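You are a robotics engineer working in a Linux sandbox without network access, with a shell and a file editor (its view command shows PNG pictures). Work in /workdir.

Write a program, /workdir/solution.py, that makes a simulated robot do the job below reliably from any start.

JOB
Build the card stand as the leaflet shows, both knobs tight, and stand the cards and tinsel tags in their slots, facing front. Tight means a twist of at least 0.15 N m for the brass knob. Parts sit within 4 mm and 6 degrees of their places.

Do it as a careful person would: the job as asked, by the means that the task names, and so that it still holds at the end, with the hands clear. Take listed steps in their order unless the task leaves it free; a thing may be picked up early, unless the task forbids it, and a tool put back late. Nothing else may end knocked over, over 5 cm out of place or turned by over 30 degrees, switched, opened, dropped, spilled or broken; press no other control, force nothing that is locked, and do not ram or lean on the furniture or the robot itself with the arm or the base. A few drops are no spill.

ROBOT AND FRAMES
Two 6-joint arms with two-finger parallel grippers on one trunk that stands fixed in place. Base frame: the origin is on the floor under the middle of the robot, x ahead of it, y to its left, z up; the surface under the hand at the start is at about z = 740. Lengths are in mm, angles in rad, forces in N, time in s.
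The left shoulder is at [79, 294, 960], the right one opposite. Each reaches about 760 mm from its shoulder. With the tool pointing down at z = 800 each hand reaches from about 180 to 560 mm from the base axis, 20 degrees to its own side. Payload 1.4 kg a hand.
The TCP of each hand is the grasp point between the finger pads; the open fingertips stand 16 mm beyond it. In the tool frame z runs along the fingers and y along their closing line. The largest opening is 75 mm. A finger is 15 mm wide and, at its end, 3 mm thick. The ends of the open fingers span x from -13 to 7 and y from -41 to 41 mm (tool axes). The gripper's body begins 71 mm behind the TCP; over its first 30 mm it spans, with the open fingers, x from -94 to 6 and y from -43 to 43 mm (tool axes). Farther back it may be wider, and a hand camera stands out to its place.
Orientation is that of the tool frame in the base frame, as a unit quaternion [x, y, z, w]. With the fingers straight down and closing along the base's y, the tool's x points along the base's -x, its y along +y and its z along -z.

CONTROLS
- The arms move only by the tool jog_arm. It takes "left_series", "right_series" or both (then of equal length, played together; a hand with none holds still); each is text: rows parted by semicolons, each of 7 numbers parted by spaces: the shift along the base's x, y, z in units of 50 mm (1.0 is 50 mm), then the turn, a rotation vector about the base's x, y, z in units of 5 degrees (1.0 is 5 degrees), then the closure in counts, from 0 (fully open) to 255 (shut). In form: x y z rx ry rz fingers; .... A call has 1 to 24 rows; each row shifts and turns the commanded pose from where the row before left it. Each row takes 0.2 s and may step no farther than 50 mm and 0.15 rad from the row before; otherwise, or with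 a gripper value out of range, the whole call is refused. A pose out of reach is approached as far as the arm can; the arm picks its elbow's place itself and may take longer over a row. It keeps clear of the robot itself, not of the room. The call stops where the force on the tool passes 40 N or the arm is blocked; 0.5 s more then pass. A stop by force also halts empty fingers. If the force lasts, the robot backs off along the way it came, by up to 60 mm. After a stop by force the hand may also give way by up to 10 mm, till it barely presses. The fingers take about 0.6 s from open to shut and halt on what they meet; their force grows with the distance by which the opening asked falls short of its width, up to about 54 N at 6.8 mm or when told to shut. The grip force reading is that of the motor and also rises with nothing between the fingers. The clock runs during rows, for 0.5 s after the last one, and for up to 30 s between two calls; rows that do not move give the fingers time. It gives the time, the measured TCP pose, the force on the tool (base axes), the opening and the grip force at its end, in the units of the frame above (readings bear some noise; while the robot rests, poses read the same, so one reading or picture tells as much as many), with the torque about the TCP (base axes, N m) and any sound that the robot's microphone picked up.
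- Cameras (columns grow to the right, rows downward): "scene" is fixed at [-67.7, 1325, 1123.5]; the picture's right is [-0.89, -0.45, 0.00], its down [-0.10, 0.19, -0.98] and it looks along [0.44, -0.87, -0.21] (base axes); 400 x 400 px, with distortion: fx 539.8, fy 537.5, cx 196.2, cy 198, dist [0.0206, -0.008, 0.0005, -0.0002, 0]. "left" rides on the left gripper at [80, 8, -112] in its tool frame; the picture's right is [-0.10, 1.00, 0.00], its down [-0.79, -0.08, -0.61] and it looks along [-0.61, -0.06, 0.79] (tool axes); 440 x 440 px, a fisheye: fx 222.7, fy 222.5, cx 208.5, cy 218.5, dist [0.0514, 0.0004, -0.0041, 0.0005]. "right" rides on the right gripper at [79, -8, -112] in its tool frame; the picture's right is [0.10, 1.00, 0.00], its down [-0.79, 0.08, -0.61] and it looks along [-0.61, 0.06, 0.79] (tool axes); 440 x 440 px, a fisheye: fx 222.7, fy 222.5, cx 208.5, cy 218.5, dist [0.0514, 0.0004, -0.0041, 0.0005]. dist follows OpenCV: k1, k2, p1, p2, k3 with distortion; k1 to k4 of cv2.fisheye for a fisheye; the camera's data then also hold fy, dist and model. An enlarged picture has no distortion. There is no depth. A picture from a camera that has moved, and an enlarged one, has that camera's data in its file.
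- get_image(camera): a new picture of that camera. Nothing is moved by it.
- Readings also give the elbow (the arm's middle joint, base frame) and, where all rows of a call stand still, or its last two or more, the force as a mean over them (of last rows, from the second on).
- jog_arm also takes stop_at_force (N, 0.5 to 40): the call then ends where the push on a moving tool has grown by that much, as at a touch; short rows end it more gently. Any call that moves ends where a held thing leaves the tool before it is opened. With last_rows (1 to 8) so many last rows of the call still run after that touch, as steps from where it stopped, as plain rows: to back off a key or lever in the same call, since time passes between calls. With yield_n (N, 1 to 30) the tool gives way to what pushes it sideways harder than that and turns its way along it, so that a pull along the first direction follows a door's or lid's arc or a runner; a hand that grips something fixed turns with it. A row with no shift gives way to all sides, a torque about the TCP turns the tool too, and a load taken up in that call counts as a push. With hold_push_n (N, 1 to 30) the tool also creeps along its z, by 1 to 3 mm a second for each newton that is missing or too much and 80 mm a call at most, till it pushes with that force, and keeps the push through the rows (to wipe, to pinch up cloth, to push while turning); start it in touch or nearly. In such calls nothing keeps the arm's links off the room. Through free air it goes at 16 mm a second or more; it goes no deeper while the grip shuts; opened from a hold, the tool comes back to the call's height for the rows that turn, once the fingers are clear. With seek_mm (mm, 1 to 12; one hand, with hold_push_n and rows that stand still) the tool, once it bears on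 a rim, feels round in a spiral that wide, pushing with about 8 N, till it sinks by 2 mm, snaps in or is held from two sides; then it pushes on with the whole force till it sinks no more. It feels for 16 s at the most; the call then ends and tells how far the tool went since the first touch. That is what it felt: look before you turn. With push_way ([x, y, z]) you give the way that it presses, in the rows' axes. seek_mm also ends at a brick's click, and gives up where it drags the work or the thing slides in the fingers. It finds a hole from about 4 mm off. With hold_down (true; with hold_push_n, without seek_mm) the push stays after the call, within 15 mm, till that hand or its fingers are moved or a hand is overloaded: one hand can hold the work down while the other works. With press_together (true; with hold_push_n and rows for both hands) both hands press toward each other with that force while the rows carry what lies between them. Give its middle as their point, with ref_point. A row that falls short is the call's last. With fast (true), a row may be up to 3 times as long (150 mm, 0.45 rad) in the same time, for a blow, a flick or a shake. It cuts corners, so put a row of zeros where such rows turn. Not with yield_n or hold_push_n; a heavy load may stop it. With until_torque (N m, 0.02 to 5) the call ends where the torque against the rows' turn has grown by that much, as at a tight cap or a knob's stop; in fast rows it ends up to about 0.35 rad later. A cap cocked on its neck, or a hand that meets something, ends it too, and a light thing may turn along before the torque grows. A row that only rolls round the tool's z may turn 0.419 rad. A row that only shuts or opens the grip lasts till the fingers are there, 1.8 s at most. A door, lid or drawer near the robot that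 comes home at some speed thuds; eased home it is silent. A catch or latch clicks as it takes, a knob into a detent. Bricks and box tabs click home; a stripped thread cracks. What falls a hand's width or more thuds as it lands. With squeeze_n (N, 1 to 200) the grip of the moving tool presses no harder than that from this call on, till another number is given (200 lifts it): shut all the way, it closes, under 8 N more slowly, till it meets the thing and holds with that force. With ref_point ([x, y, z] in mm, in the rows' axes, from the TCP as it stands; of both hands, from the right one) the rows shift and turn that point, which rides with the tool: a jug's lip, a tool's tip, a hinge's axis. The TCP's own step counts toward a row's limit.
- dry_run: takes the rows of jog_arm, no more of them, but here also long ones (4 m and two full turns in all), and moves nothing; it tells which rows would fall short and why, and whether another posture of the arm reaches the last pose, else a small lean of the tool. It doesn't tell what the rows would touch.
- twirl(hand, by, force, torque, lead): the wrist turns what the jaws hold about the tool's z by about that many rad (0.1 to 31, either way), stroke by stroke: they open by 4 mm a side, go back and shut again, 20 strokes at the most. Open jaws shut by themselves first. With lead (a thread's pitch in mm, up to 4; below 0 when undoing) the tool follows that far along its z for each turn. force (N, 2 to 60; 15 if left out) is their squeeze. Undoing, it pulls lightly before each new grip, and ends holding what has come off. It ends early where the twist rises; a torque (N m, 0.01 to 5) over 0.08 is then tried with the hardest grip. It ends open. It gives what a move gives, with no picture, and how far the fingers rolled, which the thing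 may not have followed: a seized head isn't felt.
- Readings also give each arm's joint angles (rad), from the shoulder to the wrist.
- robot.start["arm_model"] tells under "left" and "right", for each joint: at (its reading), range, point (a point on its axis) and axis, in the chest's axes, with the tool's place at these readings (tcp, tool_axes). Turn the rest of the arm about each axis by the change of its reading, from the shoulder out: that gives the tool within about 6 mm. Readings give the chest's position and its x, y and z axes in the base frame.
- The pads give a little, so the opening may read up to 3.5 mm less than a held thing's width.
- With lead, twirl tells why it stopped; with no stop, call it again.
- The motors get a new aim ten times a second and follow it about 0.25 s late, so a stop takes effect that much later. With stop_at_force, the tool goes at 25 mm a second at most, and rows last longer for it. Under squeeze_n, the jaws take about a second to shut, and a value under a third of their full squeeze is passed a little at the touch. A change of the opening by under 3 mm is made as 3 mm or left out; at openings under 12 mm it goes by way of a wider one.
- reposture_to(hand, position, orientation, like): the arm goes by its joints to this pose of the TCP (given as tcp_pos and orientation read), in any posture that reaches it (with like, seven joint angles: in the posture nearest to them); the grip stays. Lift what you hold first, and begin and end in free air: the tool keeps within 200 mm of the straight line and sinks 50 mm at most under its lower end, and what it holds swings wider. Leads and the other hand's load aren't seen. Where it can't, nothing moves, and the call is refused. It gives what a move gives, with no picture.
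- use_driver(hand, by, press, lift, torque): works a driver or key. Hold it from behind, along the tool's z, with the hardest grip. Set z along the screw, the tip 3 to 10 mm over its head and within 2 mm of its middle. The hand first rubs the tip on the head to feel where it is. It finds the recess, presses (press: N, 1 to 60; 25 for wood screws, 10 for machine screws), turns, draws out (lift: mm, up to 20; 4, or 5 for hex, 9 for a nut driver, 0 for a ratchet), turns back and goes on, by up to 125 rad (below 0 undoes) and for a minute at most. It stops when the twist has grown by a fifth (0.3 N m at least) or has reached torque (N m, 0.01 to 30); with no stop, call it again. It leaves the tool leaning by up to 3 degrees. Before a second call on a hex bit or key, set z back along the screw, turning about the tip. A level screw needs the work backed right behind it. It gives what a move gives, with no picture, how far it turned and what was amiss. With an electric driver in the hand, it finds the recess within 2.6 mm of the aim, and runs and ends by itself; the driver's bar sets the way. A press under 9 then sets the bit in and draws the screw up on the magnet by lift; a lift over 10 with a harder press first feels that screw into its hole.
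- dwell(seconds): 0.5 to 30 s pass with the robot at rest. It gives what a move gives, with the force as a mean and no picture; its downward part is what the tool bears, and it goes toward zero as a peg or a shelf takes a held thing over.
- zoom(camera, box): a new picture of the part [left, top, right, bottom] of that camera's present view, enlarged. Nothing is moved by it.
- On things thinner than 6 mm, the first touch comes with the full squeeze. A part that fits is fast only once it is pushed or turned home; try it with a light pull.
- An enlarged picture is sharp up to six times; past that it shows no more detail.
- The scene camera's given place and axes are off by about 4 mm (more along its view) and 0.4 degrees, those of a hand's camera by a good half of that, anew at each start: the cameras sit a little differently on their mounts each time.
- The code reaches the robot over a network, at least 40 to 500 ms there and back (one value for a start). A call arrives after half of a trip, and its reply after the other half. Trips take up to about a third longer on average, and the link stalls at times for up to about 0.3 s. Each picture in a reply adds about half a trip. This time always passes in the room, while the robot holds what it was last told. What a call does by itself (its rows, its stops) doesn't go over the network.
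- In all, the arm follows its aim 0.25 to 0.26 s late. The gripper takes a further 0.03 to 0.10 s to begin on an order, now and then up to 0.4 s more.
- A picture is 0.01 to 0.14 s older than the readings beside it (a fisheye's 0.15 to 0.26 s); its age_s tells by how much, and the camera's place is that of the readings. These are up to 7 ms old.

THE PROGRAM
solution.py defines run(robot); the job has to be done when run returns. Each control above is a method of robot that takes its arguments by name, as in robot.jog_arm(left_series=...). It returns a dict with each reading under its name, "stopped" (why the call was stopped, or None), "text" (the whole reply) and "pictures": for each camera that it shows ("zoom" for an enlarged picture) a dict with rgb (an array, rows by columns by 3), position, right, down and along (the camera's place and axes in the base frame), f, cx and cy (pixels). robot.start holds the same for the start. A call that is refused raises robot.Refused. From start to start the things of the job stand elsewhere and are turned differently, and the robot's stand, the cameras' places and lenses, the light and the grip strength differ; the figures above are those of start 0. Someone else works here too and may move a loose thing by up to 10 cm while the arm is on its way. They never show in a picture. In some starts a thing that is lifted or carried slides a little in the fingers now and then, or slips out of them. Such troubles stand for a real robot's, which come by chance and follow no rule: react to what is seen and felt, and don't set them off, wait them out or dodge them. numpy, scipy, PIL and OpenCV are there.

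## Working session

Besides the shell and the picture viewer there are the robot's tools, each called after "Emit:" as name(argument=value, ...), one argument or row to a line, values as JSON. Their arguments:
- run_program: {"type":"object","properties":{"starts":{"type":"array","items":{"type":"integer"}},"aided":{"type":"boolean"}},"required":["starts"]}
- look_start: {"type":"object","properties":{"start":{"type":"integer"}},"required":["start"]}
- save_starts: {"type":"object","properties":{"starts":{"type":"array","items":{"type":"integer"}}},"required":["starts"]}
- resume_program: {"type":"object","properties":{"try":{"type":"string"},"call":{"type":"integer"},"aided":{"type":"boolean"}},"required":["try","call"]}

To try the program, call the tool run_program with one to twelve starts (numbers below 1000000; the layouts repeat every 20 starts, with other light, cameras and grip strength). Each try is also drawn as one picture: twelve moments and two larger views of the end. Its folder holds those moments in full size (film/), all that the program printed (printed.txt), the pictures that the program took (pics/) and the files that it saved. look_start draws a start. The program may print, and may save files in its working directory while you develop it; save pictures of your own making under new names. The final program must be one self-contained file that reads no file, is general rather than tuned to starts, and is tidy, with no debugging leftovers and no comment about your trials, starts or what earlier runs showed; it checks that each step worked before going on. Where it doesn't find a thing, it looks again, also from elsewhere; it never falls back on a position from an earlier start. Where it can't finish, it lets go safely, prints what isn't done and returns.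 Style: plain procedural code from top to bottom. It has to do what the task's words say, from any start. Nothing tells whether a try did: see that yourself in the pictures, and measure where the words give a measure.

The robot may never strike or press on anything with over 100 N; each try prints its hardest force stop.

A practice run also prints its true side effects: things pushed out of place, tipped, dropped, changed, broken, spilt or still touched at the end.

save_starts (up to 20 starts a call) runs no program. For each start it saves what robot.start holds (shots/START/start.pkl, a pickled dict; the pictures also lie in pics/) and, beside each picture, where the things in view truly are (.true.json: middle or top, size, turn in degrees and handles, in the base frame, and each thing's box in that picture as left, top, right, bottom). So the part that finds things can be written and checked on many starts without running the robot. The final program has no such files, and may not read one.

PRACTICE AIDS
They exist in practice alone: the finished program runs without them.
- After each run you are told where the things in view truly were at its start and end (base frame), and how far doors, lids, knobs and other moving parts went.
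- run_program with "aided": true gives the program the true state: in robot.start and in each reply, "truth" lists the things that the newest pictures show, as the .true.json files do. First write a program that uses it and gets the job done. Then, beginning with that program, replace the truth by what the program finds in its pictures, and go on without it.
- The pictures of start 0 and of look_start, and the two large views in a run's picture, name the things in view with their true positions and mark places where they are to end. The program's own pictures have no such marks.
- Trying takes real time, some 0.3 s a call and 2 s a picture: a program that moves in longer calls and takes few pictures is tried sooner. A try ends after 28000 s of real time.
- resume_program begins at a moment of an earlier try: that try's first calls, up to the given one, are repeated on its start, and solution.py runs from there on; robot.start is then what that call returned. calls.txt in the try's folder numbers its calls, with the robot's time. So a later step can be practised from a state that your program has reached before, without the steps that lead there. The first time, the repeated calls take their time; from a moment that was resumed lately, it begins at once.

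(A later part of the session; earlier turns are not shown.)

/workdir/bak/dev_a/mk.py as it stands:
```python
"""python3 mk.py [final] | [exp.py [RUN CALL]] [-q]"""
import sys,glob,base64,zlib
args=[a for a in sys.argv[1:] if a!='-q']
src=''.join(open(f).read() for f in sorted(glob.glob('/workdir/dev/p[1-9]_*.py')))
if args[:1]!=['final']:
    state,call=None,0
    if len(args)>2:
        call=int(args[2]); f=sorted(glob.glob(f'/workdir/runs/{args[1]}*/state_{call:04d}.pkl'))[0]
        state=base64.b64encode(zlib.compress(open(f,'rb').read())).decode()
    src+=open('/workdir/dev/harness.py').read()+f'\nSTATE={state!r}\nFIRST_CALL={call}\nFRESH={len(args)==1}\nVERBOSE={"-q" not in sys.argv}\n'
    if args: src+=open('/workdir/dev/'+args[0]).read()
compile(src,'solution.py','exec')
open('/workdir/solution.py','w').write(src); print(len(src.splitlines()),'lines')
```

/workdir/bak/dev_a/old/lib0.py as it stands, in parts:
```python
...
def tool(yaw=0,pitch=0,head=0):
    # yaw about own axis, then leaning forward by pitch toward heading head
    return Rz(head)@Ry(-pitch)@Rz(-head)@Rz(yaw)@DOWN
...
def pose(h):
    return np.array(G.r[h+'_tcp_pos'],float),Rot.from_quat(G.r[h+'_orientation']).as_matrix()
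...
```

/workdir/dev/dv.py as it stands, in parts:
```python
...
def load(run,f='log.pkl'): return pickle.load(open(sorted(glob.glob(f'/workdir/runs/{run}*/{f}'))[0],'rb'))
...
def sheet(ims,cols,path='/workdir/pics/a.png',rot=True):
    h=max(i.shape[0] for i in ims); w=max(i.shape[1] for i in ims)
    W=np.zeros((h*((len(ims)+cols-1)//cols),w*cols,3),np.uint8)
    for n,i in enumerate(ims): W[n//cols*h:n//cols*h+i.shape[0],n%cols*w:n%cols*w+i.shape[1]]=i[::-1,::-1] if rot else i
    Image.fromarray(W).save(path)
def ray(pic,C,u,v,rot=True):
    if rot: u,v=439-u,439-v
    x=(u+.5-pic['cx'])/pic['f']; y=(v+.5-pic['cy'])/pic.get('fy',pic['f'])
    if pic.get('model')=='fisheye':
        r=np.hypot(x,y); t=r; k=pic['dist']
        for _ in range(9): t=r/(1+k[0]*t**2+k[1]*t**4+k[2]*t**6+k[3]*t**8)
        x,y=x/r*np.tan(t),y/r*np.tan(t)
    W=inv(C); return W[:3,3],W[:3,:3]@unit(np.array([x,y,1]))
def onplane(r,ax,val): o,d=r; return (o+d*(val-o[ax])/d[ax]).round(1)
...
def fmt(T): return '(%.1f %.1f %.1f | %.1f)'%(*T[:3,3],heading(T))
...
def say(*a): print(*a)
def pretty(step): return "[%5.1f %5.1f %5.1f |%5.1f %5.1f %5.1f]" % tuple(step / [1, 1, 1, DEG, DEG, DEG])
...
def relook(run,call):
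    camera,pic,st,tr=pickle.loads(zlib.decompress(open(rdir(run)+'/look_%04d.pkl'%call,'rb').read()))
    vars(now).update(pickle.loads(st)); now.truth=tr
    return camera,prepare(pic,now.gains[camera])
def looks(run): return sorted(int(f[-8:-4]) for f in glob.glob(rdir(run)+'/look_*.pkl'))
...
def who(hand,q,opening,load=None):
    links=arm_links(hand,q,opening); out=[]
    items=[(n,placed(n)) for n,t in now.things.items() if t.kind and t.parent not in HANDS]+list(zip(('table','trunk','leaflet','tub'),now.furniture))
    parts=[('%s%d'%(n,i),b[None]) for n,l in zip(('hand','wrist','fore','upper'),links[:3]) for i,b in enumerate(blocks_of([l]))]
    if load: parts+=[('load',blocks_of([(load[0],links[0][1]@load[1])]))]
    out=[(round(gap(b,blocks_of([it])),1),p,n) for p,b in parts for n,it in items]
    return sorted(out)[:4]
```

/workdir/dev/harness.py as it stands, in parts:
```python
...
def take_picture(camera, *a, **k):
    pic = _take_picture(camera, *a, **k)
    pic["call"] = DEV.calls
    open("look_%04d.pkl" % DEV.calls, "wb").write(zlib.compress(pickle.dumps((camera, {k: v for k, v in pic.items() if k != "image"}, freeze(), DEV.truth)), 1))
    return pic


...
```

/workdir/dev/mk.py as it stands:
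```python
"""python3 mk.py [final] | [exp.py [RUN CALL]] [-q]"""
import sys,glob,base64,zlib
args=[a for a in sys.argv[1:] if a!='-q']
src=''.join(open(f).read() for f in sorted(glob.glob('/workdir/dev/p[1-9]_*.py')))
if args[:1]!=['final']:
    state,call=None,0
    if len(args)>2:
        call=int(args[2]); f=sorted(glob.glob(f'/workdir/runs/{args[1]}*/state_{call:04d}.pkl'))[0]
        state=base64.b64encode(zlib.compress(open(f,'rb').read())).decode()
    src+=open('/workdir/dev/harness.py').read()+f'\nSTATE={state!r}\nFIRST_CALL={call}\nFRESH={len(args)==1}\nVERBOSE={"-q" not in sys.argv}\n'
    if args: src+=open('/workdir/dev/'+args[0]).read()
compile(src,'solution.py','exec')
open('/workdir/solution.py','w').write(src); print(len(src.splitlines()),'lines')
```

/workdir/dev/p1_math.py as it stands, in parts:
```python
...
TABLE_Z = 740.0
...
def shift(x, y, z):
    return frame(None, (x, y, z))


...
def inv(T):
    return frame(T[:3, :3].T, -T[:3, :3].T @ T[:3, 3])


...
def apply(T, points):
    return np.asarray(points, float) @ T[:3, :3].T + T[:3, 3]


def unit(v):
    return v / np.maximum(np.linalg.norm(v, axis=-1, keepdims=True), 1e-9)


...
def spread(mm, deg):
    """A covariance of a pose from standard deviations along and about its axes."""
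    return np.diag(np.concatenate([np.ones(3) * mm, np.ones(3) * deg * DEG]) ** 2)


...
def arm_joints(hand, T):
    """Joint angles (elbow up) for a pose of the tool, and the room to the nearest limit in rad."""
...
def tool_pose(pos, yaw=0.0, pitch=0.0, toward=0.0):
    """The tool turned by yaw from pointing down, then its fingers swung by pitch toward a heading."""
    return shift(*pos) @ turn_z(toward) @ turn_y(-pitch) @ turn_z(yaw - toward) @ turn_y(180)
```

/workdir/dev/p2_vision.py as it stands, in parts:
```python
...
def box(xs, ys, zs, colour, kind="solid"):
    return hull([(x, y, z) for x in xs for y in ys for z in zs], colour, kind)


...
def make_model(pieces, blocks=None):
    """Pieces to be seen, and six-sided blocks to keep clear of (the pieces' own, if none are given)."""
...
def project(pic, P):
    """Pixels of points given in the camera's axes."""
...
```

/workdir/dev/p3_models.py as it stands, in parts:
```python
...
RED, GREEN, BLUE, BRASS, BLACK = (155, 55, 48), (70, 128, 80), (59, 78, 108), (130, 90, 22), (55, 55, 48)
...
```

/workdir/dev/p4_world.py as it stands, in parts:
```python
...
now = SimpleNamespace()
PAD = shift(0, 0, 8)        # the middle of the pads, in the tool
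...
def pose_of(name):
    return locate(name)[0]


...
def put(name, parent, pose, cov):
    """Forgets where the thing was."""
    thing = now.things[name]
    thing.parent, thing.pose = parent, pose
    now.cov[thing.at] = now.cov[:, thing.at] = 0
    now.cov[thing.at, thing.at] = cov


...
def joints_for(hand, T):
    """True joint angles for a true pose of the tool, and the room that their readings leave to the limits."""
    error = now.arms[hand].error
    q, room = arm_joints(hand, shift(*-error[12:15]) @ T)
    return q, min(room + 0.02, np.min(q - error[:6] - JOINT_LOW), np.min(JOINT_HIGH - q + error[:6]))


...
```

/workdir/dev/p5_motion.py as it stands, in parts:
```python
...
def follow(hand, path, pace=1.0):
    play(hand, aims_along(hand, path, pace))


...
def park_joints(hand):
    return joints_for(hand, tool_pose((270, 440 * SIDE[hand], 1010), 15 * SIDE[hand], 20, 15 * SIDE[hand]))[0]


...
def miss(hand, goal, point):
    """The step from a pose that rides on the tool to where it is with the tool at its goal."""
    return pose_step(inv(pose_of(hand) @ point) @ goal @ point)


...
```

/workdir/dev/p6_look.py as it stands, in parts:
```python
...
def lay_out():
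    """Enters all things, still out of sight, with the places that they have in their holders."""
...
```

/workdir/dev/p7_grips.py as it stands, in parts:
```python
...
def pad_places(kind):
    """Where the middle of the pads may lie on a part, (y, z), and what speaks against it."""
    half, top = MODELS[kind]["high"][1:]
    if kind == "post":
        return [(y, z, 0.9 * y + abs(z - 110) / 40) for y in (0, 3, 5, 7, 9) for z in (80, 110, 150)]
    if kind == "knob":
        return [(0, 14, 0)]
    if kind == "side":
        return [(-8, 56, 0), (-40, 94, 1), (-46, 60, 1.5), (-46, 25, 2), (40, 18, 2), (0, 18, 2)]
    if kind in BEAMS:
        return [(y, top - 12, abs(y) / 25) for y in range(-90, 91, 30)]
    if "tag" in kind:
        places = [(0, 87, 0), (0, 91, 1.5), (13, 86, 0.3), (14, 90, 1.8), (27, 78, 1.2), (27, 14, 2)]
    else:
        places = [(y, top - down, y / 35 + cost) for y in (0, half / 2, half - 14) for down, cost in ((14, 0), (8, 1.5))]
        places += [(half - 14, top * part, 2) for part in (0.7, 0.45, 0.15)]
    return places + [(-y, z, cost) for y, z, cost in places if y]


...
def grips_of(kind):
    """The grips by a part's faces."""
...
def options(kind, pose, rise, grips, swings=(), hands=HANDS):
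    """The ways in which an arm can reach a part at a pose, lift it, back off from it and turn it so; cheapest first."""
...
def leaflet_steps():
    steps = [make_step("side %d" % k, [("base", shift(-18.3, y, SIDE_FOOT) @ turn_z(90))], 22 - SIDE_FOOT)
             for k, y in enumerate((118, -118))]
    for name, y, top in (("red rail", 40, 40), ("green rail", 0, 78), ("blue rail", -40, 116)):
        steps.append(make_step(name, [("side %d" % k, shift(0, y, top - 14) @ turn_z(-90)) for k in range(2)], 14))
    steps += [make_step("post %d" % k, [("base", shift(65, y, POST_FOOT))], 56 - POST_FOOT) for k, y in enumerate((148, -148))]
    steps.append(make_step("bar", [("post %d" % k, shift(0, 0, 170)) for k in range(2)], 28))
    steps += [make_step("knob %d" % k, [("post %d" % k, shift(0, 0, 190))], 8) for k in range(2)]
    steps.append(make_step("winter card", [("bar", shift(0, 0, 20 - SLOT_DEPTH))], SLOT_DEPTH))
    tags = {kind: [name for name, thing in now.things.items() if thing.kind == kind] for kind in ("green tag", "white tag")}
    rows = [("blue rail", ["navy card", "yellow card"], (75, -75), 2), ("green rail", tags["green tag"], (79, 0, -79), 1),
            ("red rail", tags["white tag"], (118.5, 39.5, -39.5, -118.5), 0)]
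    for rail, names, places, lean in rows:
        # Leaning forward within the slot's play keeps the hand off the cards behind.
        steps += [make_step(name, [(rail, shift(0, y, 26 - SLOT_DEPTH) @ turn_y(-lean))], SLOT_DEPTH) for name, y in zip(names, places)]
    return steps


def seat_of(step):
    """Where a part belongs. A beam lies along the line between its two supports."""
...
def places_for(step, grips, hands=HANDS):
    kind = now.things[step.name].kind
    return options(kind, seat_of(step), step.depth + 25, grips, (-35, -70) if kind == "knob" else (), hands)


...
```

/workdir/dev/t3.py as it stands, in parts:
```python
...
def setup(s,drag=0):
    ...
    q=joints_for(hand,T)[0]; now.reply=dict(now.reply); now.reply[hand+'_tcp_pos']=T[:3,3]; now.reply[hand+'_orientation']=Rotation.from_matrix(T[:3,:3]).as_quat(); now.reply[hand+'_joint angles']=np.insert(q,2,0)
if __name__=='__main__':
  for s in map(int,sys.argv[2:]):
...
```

```bash
cd /workdir/dev; sed -i 's/return \[(0, 14, 0)\]/return [(0, 17, 0)]/' p7_grips.py; cat > t7.py <<'E'
exec(open('t3.py').read().split("if __name__")[0])
def show(opts,slack,k=6):
    rows=[]
    for o in opts:
        w=min(who(o.hand,joints_for(o.hand,T)[0],o.grip.width+slack)[0] for T in o.poses)
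        rows.append((w,o.hand[0],round(o.cost,1),(o.grip.pose@PAD)[1:3,3].round(),o.tool[:3,2].round(2),o.tool[:3,0].round(1)))
    rows.sort(key=lambda r:-min(r[0][0],10)*.45+r[2]+100*(r[0][0]<1))
    for r in rows[:k]: print('      ','%.1f %s %s'%r[0],*r[1:])
for a in sys.argv[1:]:
    s,name=a.split(':'); name=name.replace('_',' '); setup(int(s),1); print(s,fmt(pose_of('base')),fmt(pose_of('rack')))
    for step in leaflet_steps():
        n=step.name; kind=now.things[n].kind
        if n=='winter card' and pose_of('rack')[0,3]>285: now.things['rack'].pose[0,3]=265
        if n==name:
            places=places_for(step,grips_of(kind)); picks=options(kind,pose_of(n),40,grips_of(kind)); print(fmt(pose_of(n)))
            put(n,None,shift(3000,0,0),spread(1,1))
            print('  picks',len(picks)); show(picks[:150],20,4); print('  places',len(places)); show(places[:150],12); break
        put(n,None,seat_of(step),spread(1,1))
E
python3 t7.py 4:winter_card 3:winter_card 3:navy_card 15:navy_card 9:post_0 19:knob_0 1:blue_rail
```

```text
4 (481.7 47.0 740.0 | 0.0) (347.0 -341.0 740.0 | 1.0)
(556.2 -292.9 746.0 | 1.0)
  picks 3
       -62.1 fore1 blue rail l 6.0 [ 75. 113.] [ 0.02 -1.    0.  ] [-0. -0. -1.]
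       -62.1 fore1 blue rail l 6.3 [75. 89.] [ 0.02 -1.    0.  ] [-0. -0. -1.]
       -62.1 fore1 blue rail l 7.4 [ 75. 119.] [ 0.02 -1.    0.  ] [-0. -0. -1.]
  places 8
       26.5 hand4 knob 1 r 3.8 [-75.  57.] [ 0.    0.97 -0.26] [-0.  -0.3 -1. ]
       43.1 hand3 knob 1 r 4.3 [-75.  89.] [ 0.    0.97 -0.26] [-0.  -0.3 -1. ]
       19.9 hand3 knob 1 r 5.1 [-44. 113.] [ 0.    0.97 -0.26] [-0.  -0.3 -1. ]
       7.6 hand5 knob 1 r 4.7 [-75.  89.] [ 0.    0.87 -0.5 ] [-0.   0.5  0.9]
       -5.5 hand5 knob 1 r 4.4 [-75.  19.] [ 0.    0.71 -0.71] [-0.   0.7  0.7]
       -7.0 hand0 knob 1 r 3.8 [-75.  19.] [ 0.    0.97 -0.26] [-0.  -0.3 -1. ]
3 (480.0 101.0 740.0 | 0.0) (393.0 -288.0 740.0 | 0.0)
(557.0 -245.0 746.0 | 0.0)
  picks 15
       33.5 hand5 yellow card r 4.0 [ 44. 113.] [ 0.    0.26 -0.97] [-0.   1.   0.3]
       30.4 hand5 yellow card r 4.6 [ 75. 113.] [ 0.    0.26 -0.97] [-0.   1.   0.3]
       32.7 hand5 yellow card r 6.5 [ 75. 119.] [ 0.    0.26 -0.97] [-0.   1.   0.3]
       -55.4 wrist0 bar l 6.6 [ 75. 119.] [ 0.   -0.97 -0.26] [-0.   0.3 -1. ]
  places 11
       26.5 hand4 knob 1 r 3.1 [-75.  57.] [ 0.    0.97 -0.26] [-0.  -0.3 -1. ]
       43.1 hand3 knob 1 r 4.1 [-75.  89.] [ 0.    0.97 -0.26] [-0.  -0.3 -1. ]
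       23.0 hand3 bar r 5.3 [-75.  89.] [0. 1. 0.] [-0.  0. -1.]
       11.1 hand0 knob 1 r 5.3 [-75.  57.] [0. 1. 0.] [-0.  0. -1.]
       23.0 hand3 bar r 5.5 [-75. 113.] [0. 1. 0.] [-0.  0. -1.]
       49.3 hand3 knob 1 r 6.0 [-75. 113.] [ 0.    0.97 -0.26] [-0.  -0.3 -1. ]
3 (480.0 101.0 740.0 | 0.0) (393.0 -288.0 740.0 | 0.0)
(440.0 -288.0 746.0 | 0.0)
  picks 164
       35.8 hand5 yellow card r 0.0 [ 0. 94.] [ 0.  0. -1.] [-0. -1. -0.]
       35.8 hand8 yellow card r 0.0 [ 0. 94.] [ 0. -0. -1.] [-0.  1. -0.]
       23.6 hand5 tag 5 r 0.1 [ 0. 94.] [ 0.   -0.26 -0.97] [-0.  -1.   0.3]
       28.8 hand8 yellow card r 0.1 [ 0. 94.] [ 0.   -0.26 -0.97] [-0.   1.  -0.3]
  places 30
       2.6 hand0 winter card r 2.1 [-35.  94.] [ 0.01  0.97 -0.26] [ 0.  -0.3 -1. ]
       3.3 hand5 knob 0 l 2.8 [ 0. 94.] [ 0.03 -0.5  -0.87] [-0.  -0.9  0.5]
       2.6 hand0 winter card r 2.7 [-56.  94.] [ 0.01  0.97 -0.26] [ 0.  -0.3 -1. ]
       3.3 hand0 winter card r 3.1 [-56.  94.] [ 0.02  0.87 -0.5 ] [ 0.  -0.5 -0.9]
       3.9 hand0 winter card l 3.9 [-56.  94.] [ 0.02 -0.71 -0.71] [ 0.   0.7 -0.7]
       3.3 hand0 winter card r 3.8 [-35.  94.] [ 0.02  0.87 -0.5 ] [ 0.  -0.5 -0.9]
15 (480.0 135.0 740.0 | 0.0) (350.0 -232.0 740.0 | -2.0)
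(439.9 -238.1 746.0 | -2.0)
  picks 165
       35.8 hand5 yellow card r 0.0 [ 0. 94.] [ 0.  0. -1.] [-0. -1. -0.]
       35.8 hand8 yellow card r 0.0 [ 0. 94.] [-0. -0. -1.] [ 0.  1. -0.]
       23.6 hand5 tag 5 r 0.1 [ 0. 94.] [-0.01 -0.26 -0.97] [-0.  -1.   0.3]
       28.8 hand5 yellow card r 0.1 [ 0. 94.] [ 0.01  0.26 -0.97] [-0.  -1.  -0.3]
  places 18
       2.6 hand0 winter card r 2.1 [-35.  94.] [ 0.01  0.97 -0.26] [ 0.  -0.3 -1. ]
       2.6 hand0 winter card r 2.7 [-56.  94.] [ 0.01  0.97 -0.26] [ 0.  -0.3 -1. ]
       2.8 hand0 winter card r 3.6 [-35. 100.] [ 0.01  0.97 -0.26] [ 0.  -0.3 -1. ]
       2.8 hand0 winter card r 4.2 [-56. 100.] [ 0.01  0.97 -0.26] [ 0.  -0.3 -1. ]
       1.8 wrist0 winter card r 4.7 [-56.  76.] [ 0.02  0.87 -0.5 ] [ 0.  -0.5 -0.9]
       0.9 hand0 knob 0 l 5.2 [-35. 100.] [ 0.03 -0.5  -0.87] [-0.  -0.9  0.5]
9 (436.0 119.0 740.0 | 4.0) (243.0 -280.0 740.0 | 0.0)
(213.5 261.9 753.0 | -2.6)
  picks 491
       -7.3 hand9 knob 1 l 0.2 [  0. 110.] [ 0.02  0.5  -0.87] [0.  0.9 0.5]
       -7.3 hand9 knob 1 l 0.2 [  0. 110.] [ 0.02  0.5  -0.87] [0.  0.9 0.5]
       -8.1 fore1 trunk l 0.1 [  0. 110.] [-0.01 -0.26 -0.97] [ 0.   1.  -0.3]
       -8.1 fore1 trunk l 0.1 [  0. 110.] [-0.01 -0.26 -0.97] [ 0.   1.  -0.3]
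  places 179
       34.1 hand4 blue rail l 1.1 [  0. 150.] [ 0.26  0.02 -0.97] [-1.  -0.1 -0.3]
       34.1 hand4 blue rail l 1.1 [  0. 150.] [ 0.26  0.02 -0.97] [-1.  -0.1 -0.3]
       40.5 hand4 blue rail l 1.2 [  0. 150.] [ 0.5   0.03 -0.87] [-0.9 -0.1 -0.5]
       40.5 hand4 blue rail l 1.2 [  0. 150.] [ 0.5   0.03 -0.87] [-0.9 -0.1 -0.5]
       43.6 hand4 blue rail l 1.4 [  0. 150.] [ 0.71  0.05 -0.71] [-0.7 -0.  -0.7]
       43.6 hand4 blue rail l 1.4 [  0. 150.] [ 0.71  0.05 -0.71] [-0.7 -0.  -0.7]
19 (407.0 -16.0 740.0 | -5.0) (261.0 -392.0 740.0 | 2.0)
(189.8 -100.7 746.0 | -3.9)
  picks 354
       0.3 hand8 knob 1 r 0.2 [ 0. 17.] [-0.49  0.12 -0.87] [-0.8  0.2  0.5]
       -1.6 hand0 side 1 l 0.2 [ 0. 17.] [-0.5  -0.05 -0.87] [-0.9 -0.1  0.5]
       -1.6 hand0 side 1 r 0.2 [ 0. 17.] [-0.5  -0.05 -0.87] [-0.9 -0.1  0.5]
       -1.6 hand0 side 1 l 0.2 [ 0. 17.] [-0.5  -0.05 -0.87] [-0.9 -0.1  0.5]
  places 50
       6.3 hand4 bar l 0.2 [ 0. 17.] [ 0.5   0.04 -0.87] [-0.9 -0.1 -0.5]
       6.3 hand4 bar l 0.2 [ 0. 17.] [ 0.45  0.21 -0.87] [-0.8 -0.4 -0.5]
       6.3 hand4 bar l 0.2 [ 0. 17.] [ 0.5   0.04 -0.87] [-0.9 -0.1 -0.5]
       6.3 hand4 bar l 0.2 [ 0. 17.] [ 0.45  0.21 -0.87] [-0.8 -0.4 -0.5]
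       6.3 hand4 bar l 0.4 [ 0. 17.] [ 0.48 -0.13 -0.87] [-0.8  0.2 -0.5]
       6.3 hand4 bar l 0.4 [ 0. 17.] [ 0.48 -0.13 -0.87] [-0.8  0.2 -0.5]
1 (480.0 -62.0 740.0 | 0.0) (394.0 -438.0 740.0 | -1.0)
(538.9 145.0 751.0 | -94.0)
  picks 100
       -1.7 hand5 base l 2.6 [-60.  13.] [ 0.5  -0.03 -0.87] [-0.9  0.1 -0.5]
       -1.7 hand5 base l 2.6 [60. 13.] [ 0.5  -0.03 -0.87] [-0.9  0.1 -0.5]
       -7.2 hand5 base l 0.2 [ 0. 13.] [ 0.5  -0.03 -0.87] [-0.9  0.1 -0.5]
       -7.2 hand5 base l 0.2 [ 0. 13.] [ 0.5  -0.03 -0.87] [-0.9  0.1 -0.5]
  places 144
       15.4 hand7 green rail r 0.2 [ 0. 14.] [ 0.    0.5  -0.87] [-0.  -0.9 -0.5]
       15.4 hand7 green rail r 0.2 [ 0. 14.] [ 0.    0.5  -0.87] [-0.  -0.9 -0.5]
       15.4 hand7 green rail r 1.4 [-30.  14.] [ 0.    0.5  -0.87] [-0.  -0.9 -0.5]
       15.4 hand7 green rail r 1.4 [-30.  14.] [ 0.    0.5  -0.87] [-0.  -0.9 -0.5]
       15.4 hand7 green rail r 1.4 [30. 14.] [ 0.    0.5  -0.87] [-0.  -0.9 -0.5]
       15.4 hand7 green rail r 1.4 [30. 14.] [ 0.    0.5  -0.87] [-0.  -0.9 -0.5]
```

```bash
cd /workdir/dev; cat > x3.py <<'E'
def experiment():
    lay_out()
    for hand, pos, yaw, pitch, toward in (("right", (400, -60, 950), 130, 60, 130), ("left", (400, 60, 950), -130, 60, -130)):
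        q, m = joints_for(hand, tool_pose(pos, yaw, pitch, toward)); say(m)
        follow(hand, [q]); take_picture(hand); follow(hand, [park_joints(hand)])
    for x in (230, 210, 190, 170):
        for y in (300, 200):
            T = tool_pose((x, y, 800), 90); q, m = joints_for("left", T)
            follow("left", [joints_for("left", shift(30, 0, 60) @ T)[0], q], 0.6)
            say(x, y, m, pretty(miss("left", T, PAD)), now.reply["left_contact_force"], now.reply["text"][:150].replace("\n", " "))
    take_picture("scene"); take_picture("right")
E
python3 - <<'E'
exec(open('dv.py').read())
for pos,yaw,pitch,tw in (((400,-60,950),130,60,130),((400,-60,1000),120,70,120),((350,-100,1000),115,75,115),((330,-200,900),110,75,110)):
    print(arm_joints('right',tool_pose(pos,yaw,pitch,tw)))
E
```

```text
(array([ 0.33,  0.92,  0.84,  1.94,  0.63, -2.22]), np.float64(-0.40148159998650823))
(array([ 0.27,  0.84,  0.88,  2.01,  0.43, -2.21]), np.float64(-0.4784719537033981))
(array([ 0.18,  0.56,  1.43,  1.92,  0.37, -2.37]), np.float64(-0.38042444767246697))
(array([-0.13,  0.66,  1.77,  1.75,  0.54, -2.68]), np.float64(-0.6206517209010074))
```

```bash
cd /workdir/dev; python3 - <<'E'
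exec(open('dv.py').read())
rng=np.random.default_rng(0); best=[]
for _ in range(6000):
    pos=rng.uniform((250,-200,850),(480,200,1000)); yaw=rng.uniform(90,150); p=rng.uniform(0,50); tw=rng.uniform(30,150)
    T=tool_pose(pos,yaw,p,tw); q,m=arm_joints('right',T)
    if m>.1:
        C=T@shift(79,-8,-112); d=T[:3,:3]@np.array([-0.61,0.06,0.79])*1+0.3*T[:3,:3]@np.array([0.79,-0.08,0.61]); w=unit(np.array([80,300,850])-C[:3,3])
        best.append((unit(d)@w,pos.round(),round(yaw),round(p),round(tw),m))
best.sort(key=lambda b:-b[0]); print(best[:2])
E
```

```text
[(np.float64(0.9994206560610044), array([284.,  88., 984.]), 133, 49, 135, np.float64(0.12528710970352974)), (np.float64(0.9970233065314432), array([303., -69., 998.]), 117, 50, 115, np.float64(0.26272168492940096))]
```

```bash
cd /workdir/dev; cat > x3.py <<'E'
def experiment():
    lay_out()
    follow("left", [park_joints("left")])
    q, m = joints_for("right", tool_pose((320, -69, 998), 117, 50, 115))
    follow("right", [q]); take_picture("right")
    for x in (230, 205, 180):
        for y in (300, 230):
            T = tool_pose((x, y, 775), -90); q, m = joints_for("left", T)
            try:
                follow("left", [joints_for("left", shift(30, 0, 60) @ T)[0], q], 0.6)
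            except Trouble as t: say(t)
            say(x, y, "%.2f" % m, pretty(miss("left", T, PAD)), now.reply["left_contact_force"], now.reply["text"][:100].replace("\n", " "))
    take_picture("right"); take_picture("scene")
E
python3 mk.py x3.py
```

```text
1965 lines
```

Emit:
run_program(
  starts=[14],
)

```text
start 14: the program ran to its end; ended at 28 s after 12 calls; force stops 0; side effects: none; picture: runs/020_start14/film.png
truly, at the start (base frame, mm): stand base middle [596.0, -41.0, 768.0], turned -93.0 degrees; stepped side middle [393.0, -436.0, 804.0], turned -89.0 degrees; stepped side middle [473.0, -435.0, 804.0], turned -89.0 degrees; red rail middle [539.0, 252.0, 770.0], turned 2.0 degrees; green rail middle [519.0, 386.0, 765.0], turned 21.0 degrees; blue rail middle [541.0, 200.0, 770.0], turned 2.0 degrees; post middle [375.0, 15.0, 753.0], turned 95.0 degrees; post middle [419.0, 19.0, 753.0], turned 95.0 degrees; top bar middle [537.0, 304.0, 767.0], turned 2.0 degrees; tinsel tag middle [412.0, -312.0, 795.0], turned -89.0 degrees; tinsel tag middle [455.0, -312.0, 795.0], turned -89.0 degrees; tinsel tag middle [541.0, -311.0, 795.0], turned -89.0 degrees; tinsel tag middle [626.0, -310.0, 795.0], turned -89.0 degrees; tinsel tag middle [369.0, -313.0, 795.0], turned -89.0 degrees; tinsel tag middle [498.0, -312.0, 795.0], turned -89.0 degrees; tinsel tag middle [584.0, -311.0, 795.0], turned -89.0 degrees
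truly, at the end (base frame, mm): stand base middle [596.0, -41.0, 768.0], turned -93.0 degrees; stepped side middle [393.0, -436.0, 804.0], turned -89.0 degrees; stepped side middle [473.0, -435.0, 804.0], turned -89.0 degrees; red rail middle [539.0, 252.0, 770.0], turned 2.0 degrees; green rail middle [519.0, 386.0, 765.0], turned 21.0 degrees; blue rail middle [541.0, 200.0, 770.0], turned 2.0 degrees; post middle [375.0, 15.0, 753.0], turned 95.0 degrees; post middle [419.0, 19.0, 753.0], turned 95.0 degrees; top bar middle [537.0, 304.0, 767.0], turned 2.0 degrees; tinsel tag middle [412.0, -312.0, 795.0], turned -89.0 degrees; tinsel tag middle [455.0, -312.0, 795.0], turned -89.0 degrees; tinsel tag middle [541.0, -311.0, 795.0], turned -89.0 degrees; tinsel tag middle [626.0, -310.0, 795.0], turned -89.0 degrees; tinsel tag middle [369.0, -313.0, 795.0], turned -89.0 degrees; tinsel tag middle [498.0, -312.0, 795.0], turned -89.0 degrees; tinsel tag middle [584.0, -311.0, 795.0], turned -89.0 degrees
```

```bash
cd /workdir/dev; cat ../runs/020*/say.txt | cut -c1-120; cat > /tmp/z.py <<'E'
exec(open('dv.py').read())
ims=[]
for c in looks('020')[1:]:
    camera,pic=relook('020',c); im=cv2.resize(pic['rgb'],None,fx=1.5,fy=1.5); C=inv(pose_of(camera+' camera'))
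    im=np.clip(im*1.5,0,255).astype(np.uint8)
    for e in make_model([box((-200, 125), (-370, 370), (TABLE_Z, 950), BLACK),box((-200, 110), (-170, 170), (950, 1600), BLACK)])['edges']:
        P=apply(C,np.linspace(e[0],e[1],40)); uv=project(pic,P)[P[:,2]>0]
        for u in uv: cv2.circle(im,tuple(((u+.5)*1.5).astype(int)),1,(255,0,255),-1)
    ims.append(im if camera=='scene' else im[::-1,::-1].copy())
sheet(ims,2,rot=False)
E
python3 /tmp/z.py
```

```text
   5 230 300 0.32 [  1.8  -2.7   1.4 | -0.1   0.4  -0.0] [-0.5, -0.8, 0.5] time_s: 15.5 left_tcp_pos: [232.7, 298.3, 776
   6 230 230 0.43 [  1.2  -0.6   0.2 | -0.1   0.6  -0.0] [-0.9, -0.8, 1.9] time_s: 18.1 left_tcp_pos: [230.6, 228.9, 775
   7 205 300 0.23 [  3.4 -21.9  35.8 |  0.2   0.3   0.2] [0.8, -0.8, 1.6] time_s: 20.2 left_tcp_pos: [226.8, 296.9, 810.
   8 205 230 0.35 [  3.3 -20.8  37.6 | -0.1   0.6  -0.2] [0.7, 0.5, 0.9] time_s: 22.9 left_tcp_pos: [225.9, 227.1, 812.6
   9 the left arm fell short
   9 180 300 0.14 [  3.5 -36.2  59.6 |  0.1   0.2  -0.0] [0.6, 0.5, 2.2] time_s: 25.1 left_tcp_pos: [216.1, 296.8, 834.7
  10 the left arm fell short
  10 180 230 0.28 [-21.5 -29.3  59.4 | -0.7   0.1  -0.0] [-0.1, 0.9, 0.9] time_s: 26.6 left_tcp_pos: [210.2, 251.6, 834.
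  12 == end t=27 real=21 pics=3 cpu=1
```

View /workdir/pics/a.png

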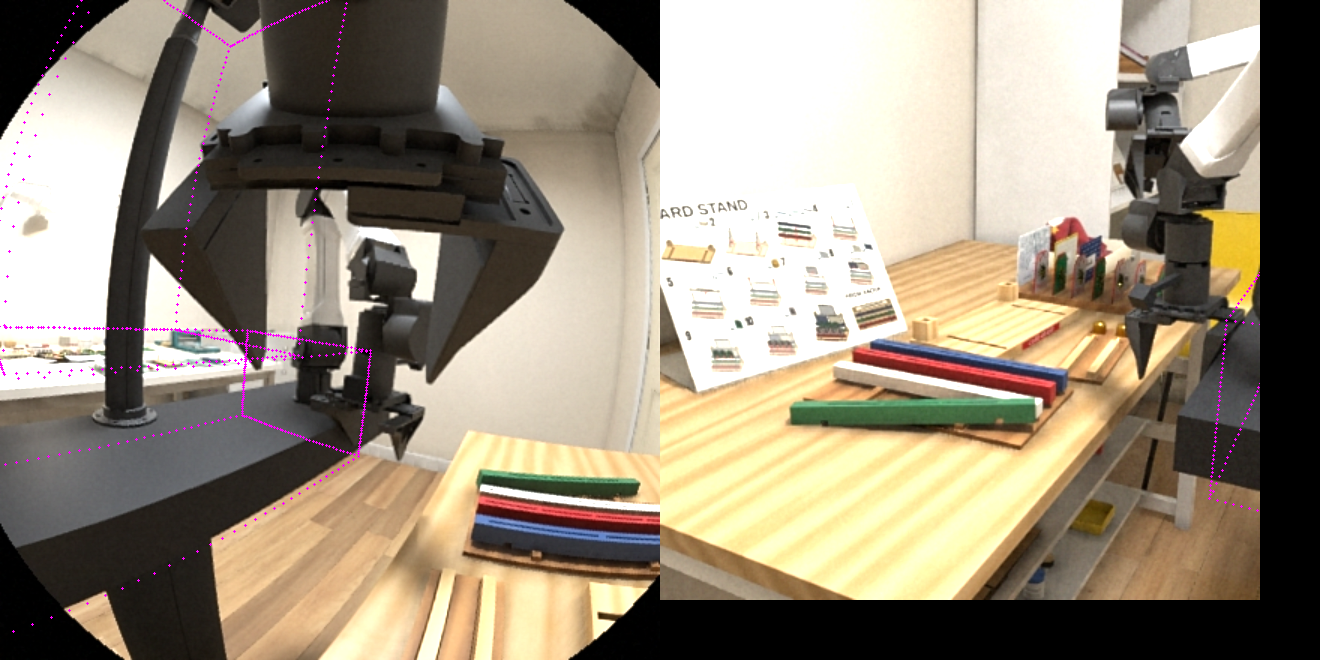

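```bash
cd /workdir/dev; grep -n "180 230\|205 300" -A0 ../runs/020*/say.txt >/dev/null; cat > /tmp/z.py <<'E'
exec(open('dv.py').read())
log=load('020')
print([r['text'][-330:] for c,n,kw,r in log if c==7][0])
cs=looks('020'); camera,pic=relook('020',cs[1]); C=inv(pose_of('right camera'))
R=lambda u,v: ray(pic,C,u/1.5,v/1.5)
camera,sp=relook('020',cs[2]); S=inv(pose_of('scene camera'))
Q=lambda u,v: ray(sp,S,(u-660)/1.5,v/1.5,False)
def meet(a,b):
    (o,d),(p,e)=a,b
    t=np.linalg.solve(np.array([d[[0,2]],-e[[0,2]]]).T,(p-o)[[0,2]]); return (o+d*t[0]).round(),(p+e*t[1]).round()
print('top',meet(R(100,517),Q(1178,417)),meet(R(250,448),Q(1178,417)))
print('bottom',meet(R(100,592),Q(1174,468)),meet(R(250,517),Q(1174,468)))
print('table',onplane(R(467,432),2,740),onplane(R(390,570),2,740),onplane(Q(1000,540),2,740),onplane(Q(1195,328),2,740))
print('mast',onplane(R(125,418),2,890),onplane(R(107,418),2,890),onplane(R(143,418),2,890))
E
python3 /tmp/z.py
```

```text
ue: [-0.05, 0.01, -0.04]
right_width: 74.9
right_grip_force: 0.2
right_joint angles: [0.433, 0.209, 0.0, 1.618, 1.304, 0.705, -1.6]
right_elbow: [128.0, -269.0, 1218.1]
left joints allow a turn about the tool's z of: [0.0, -3.142]
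chest position: [-0.1, -0.1, 960.2]
chest axes: [[1.0, 0.0, 0.0], [0.0, 1.0, 0.0], [0.0, 0.0, 1.0]]
top (array([ 156., -119.,  849.]), array([156., 415., 849.])) (array([150.,  48., 862.]), array([150., 445., 862.]))
bottom (array([ 159., -135.,  781.]), array([159., 398., 781.])) (array([159.,  41., 782.]), array([159., 400., 782.]))
table [288.3 684.5 740. ] [305.  105.5 740. ] [293.7 559.4 740. ] [ 273.7 -271.   740. ]
mast [ 71.  -53.5 890. ] [ 63.2 -69.9 890. ] [ 79.1 -37.2 890. ]
```

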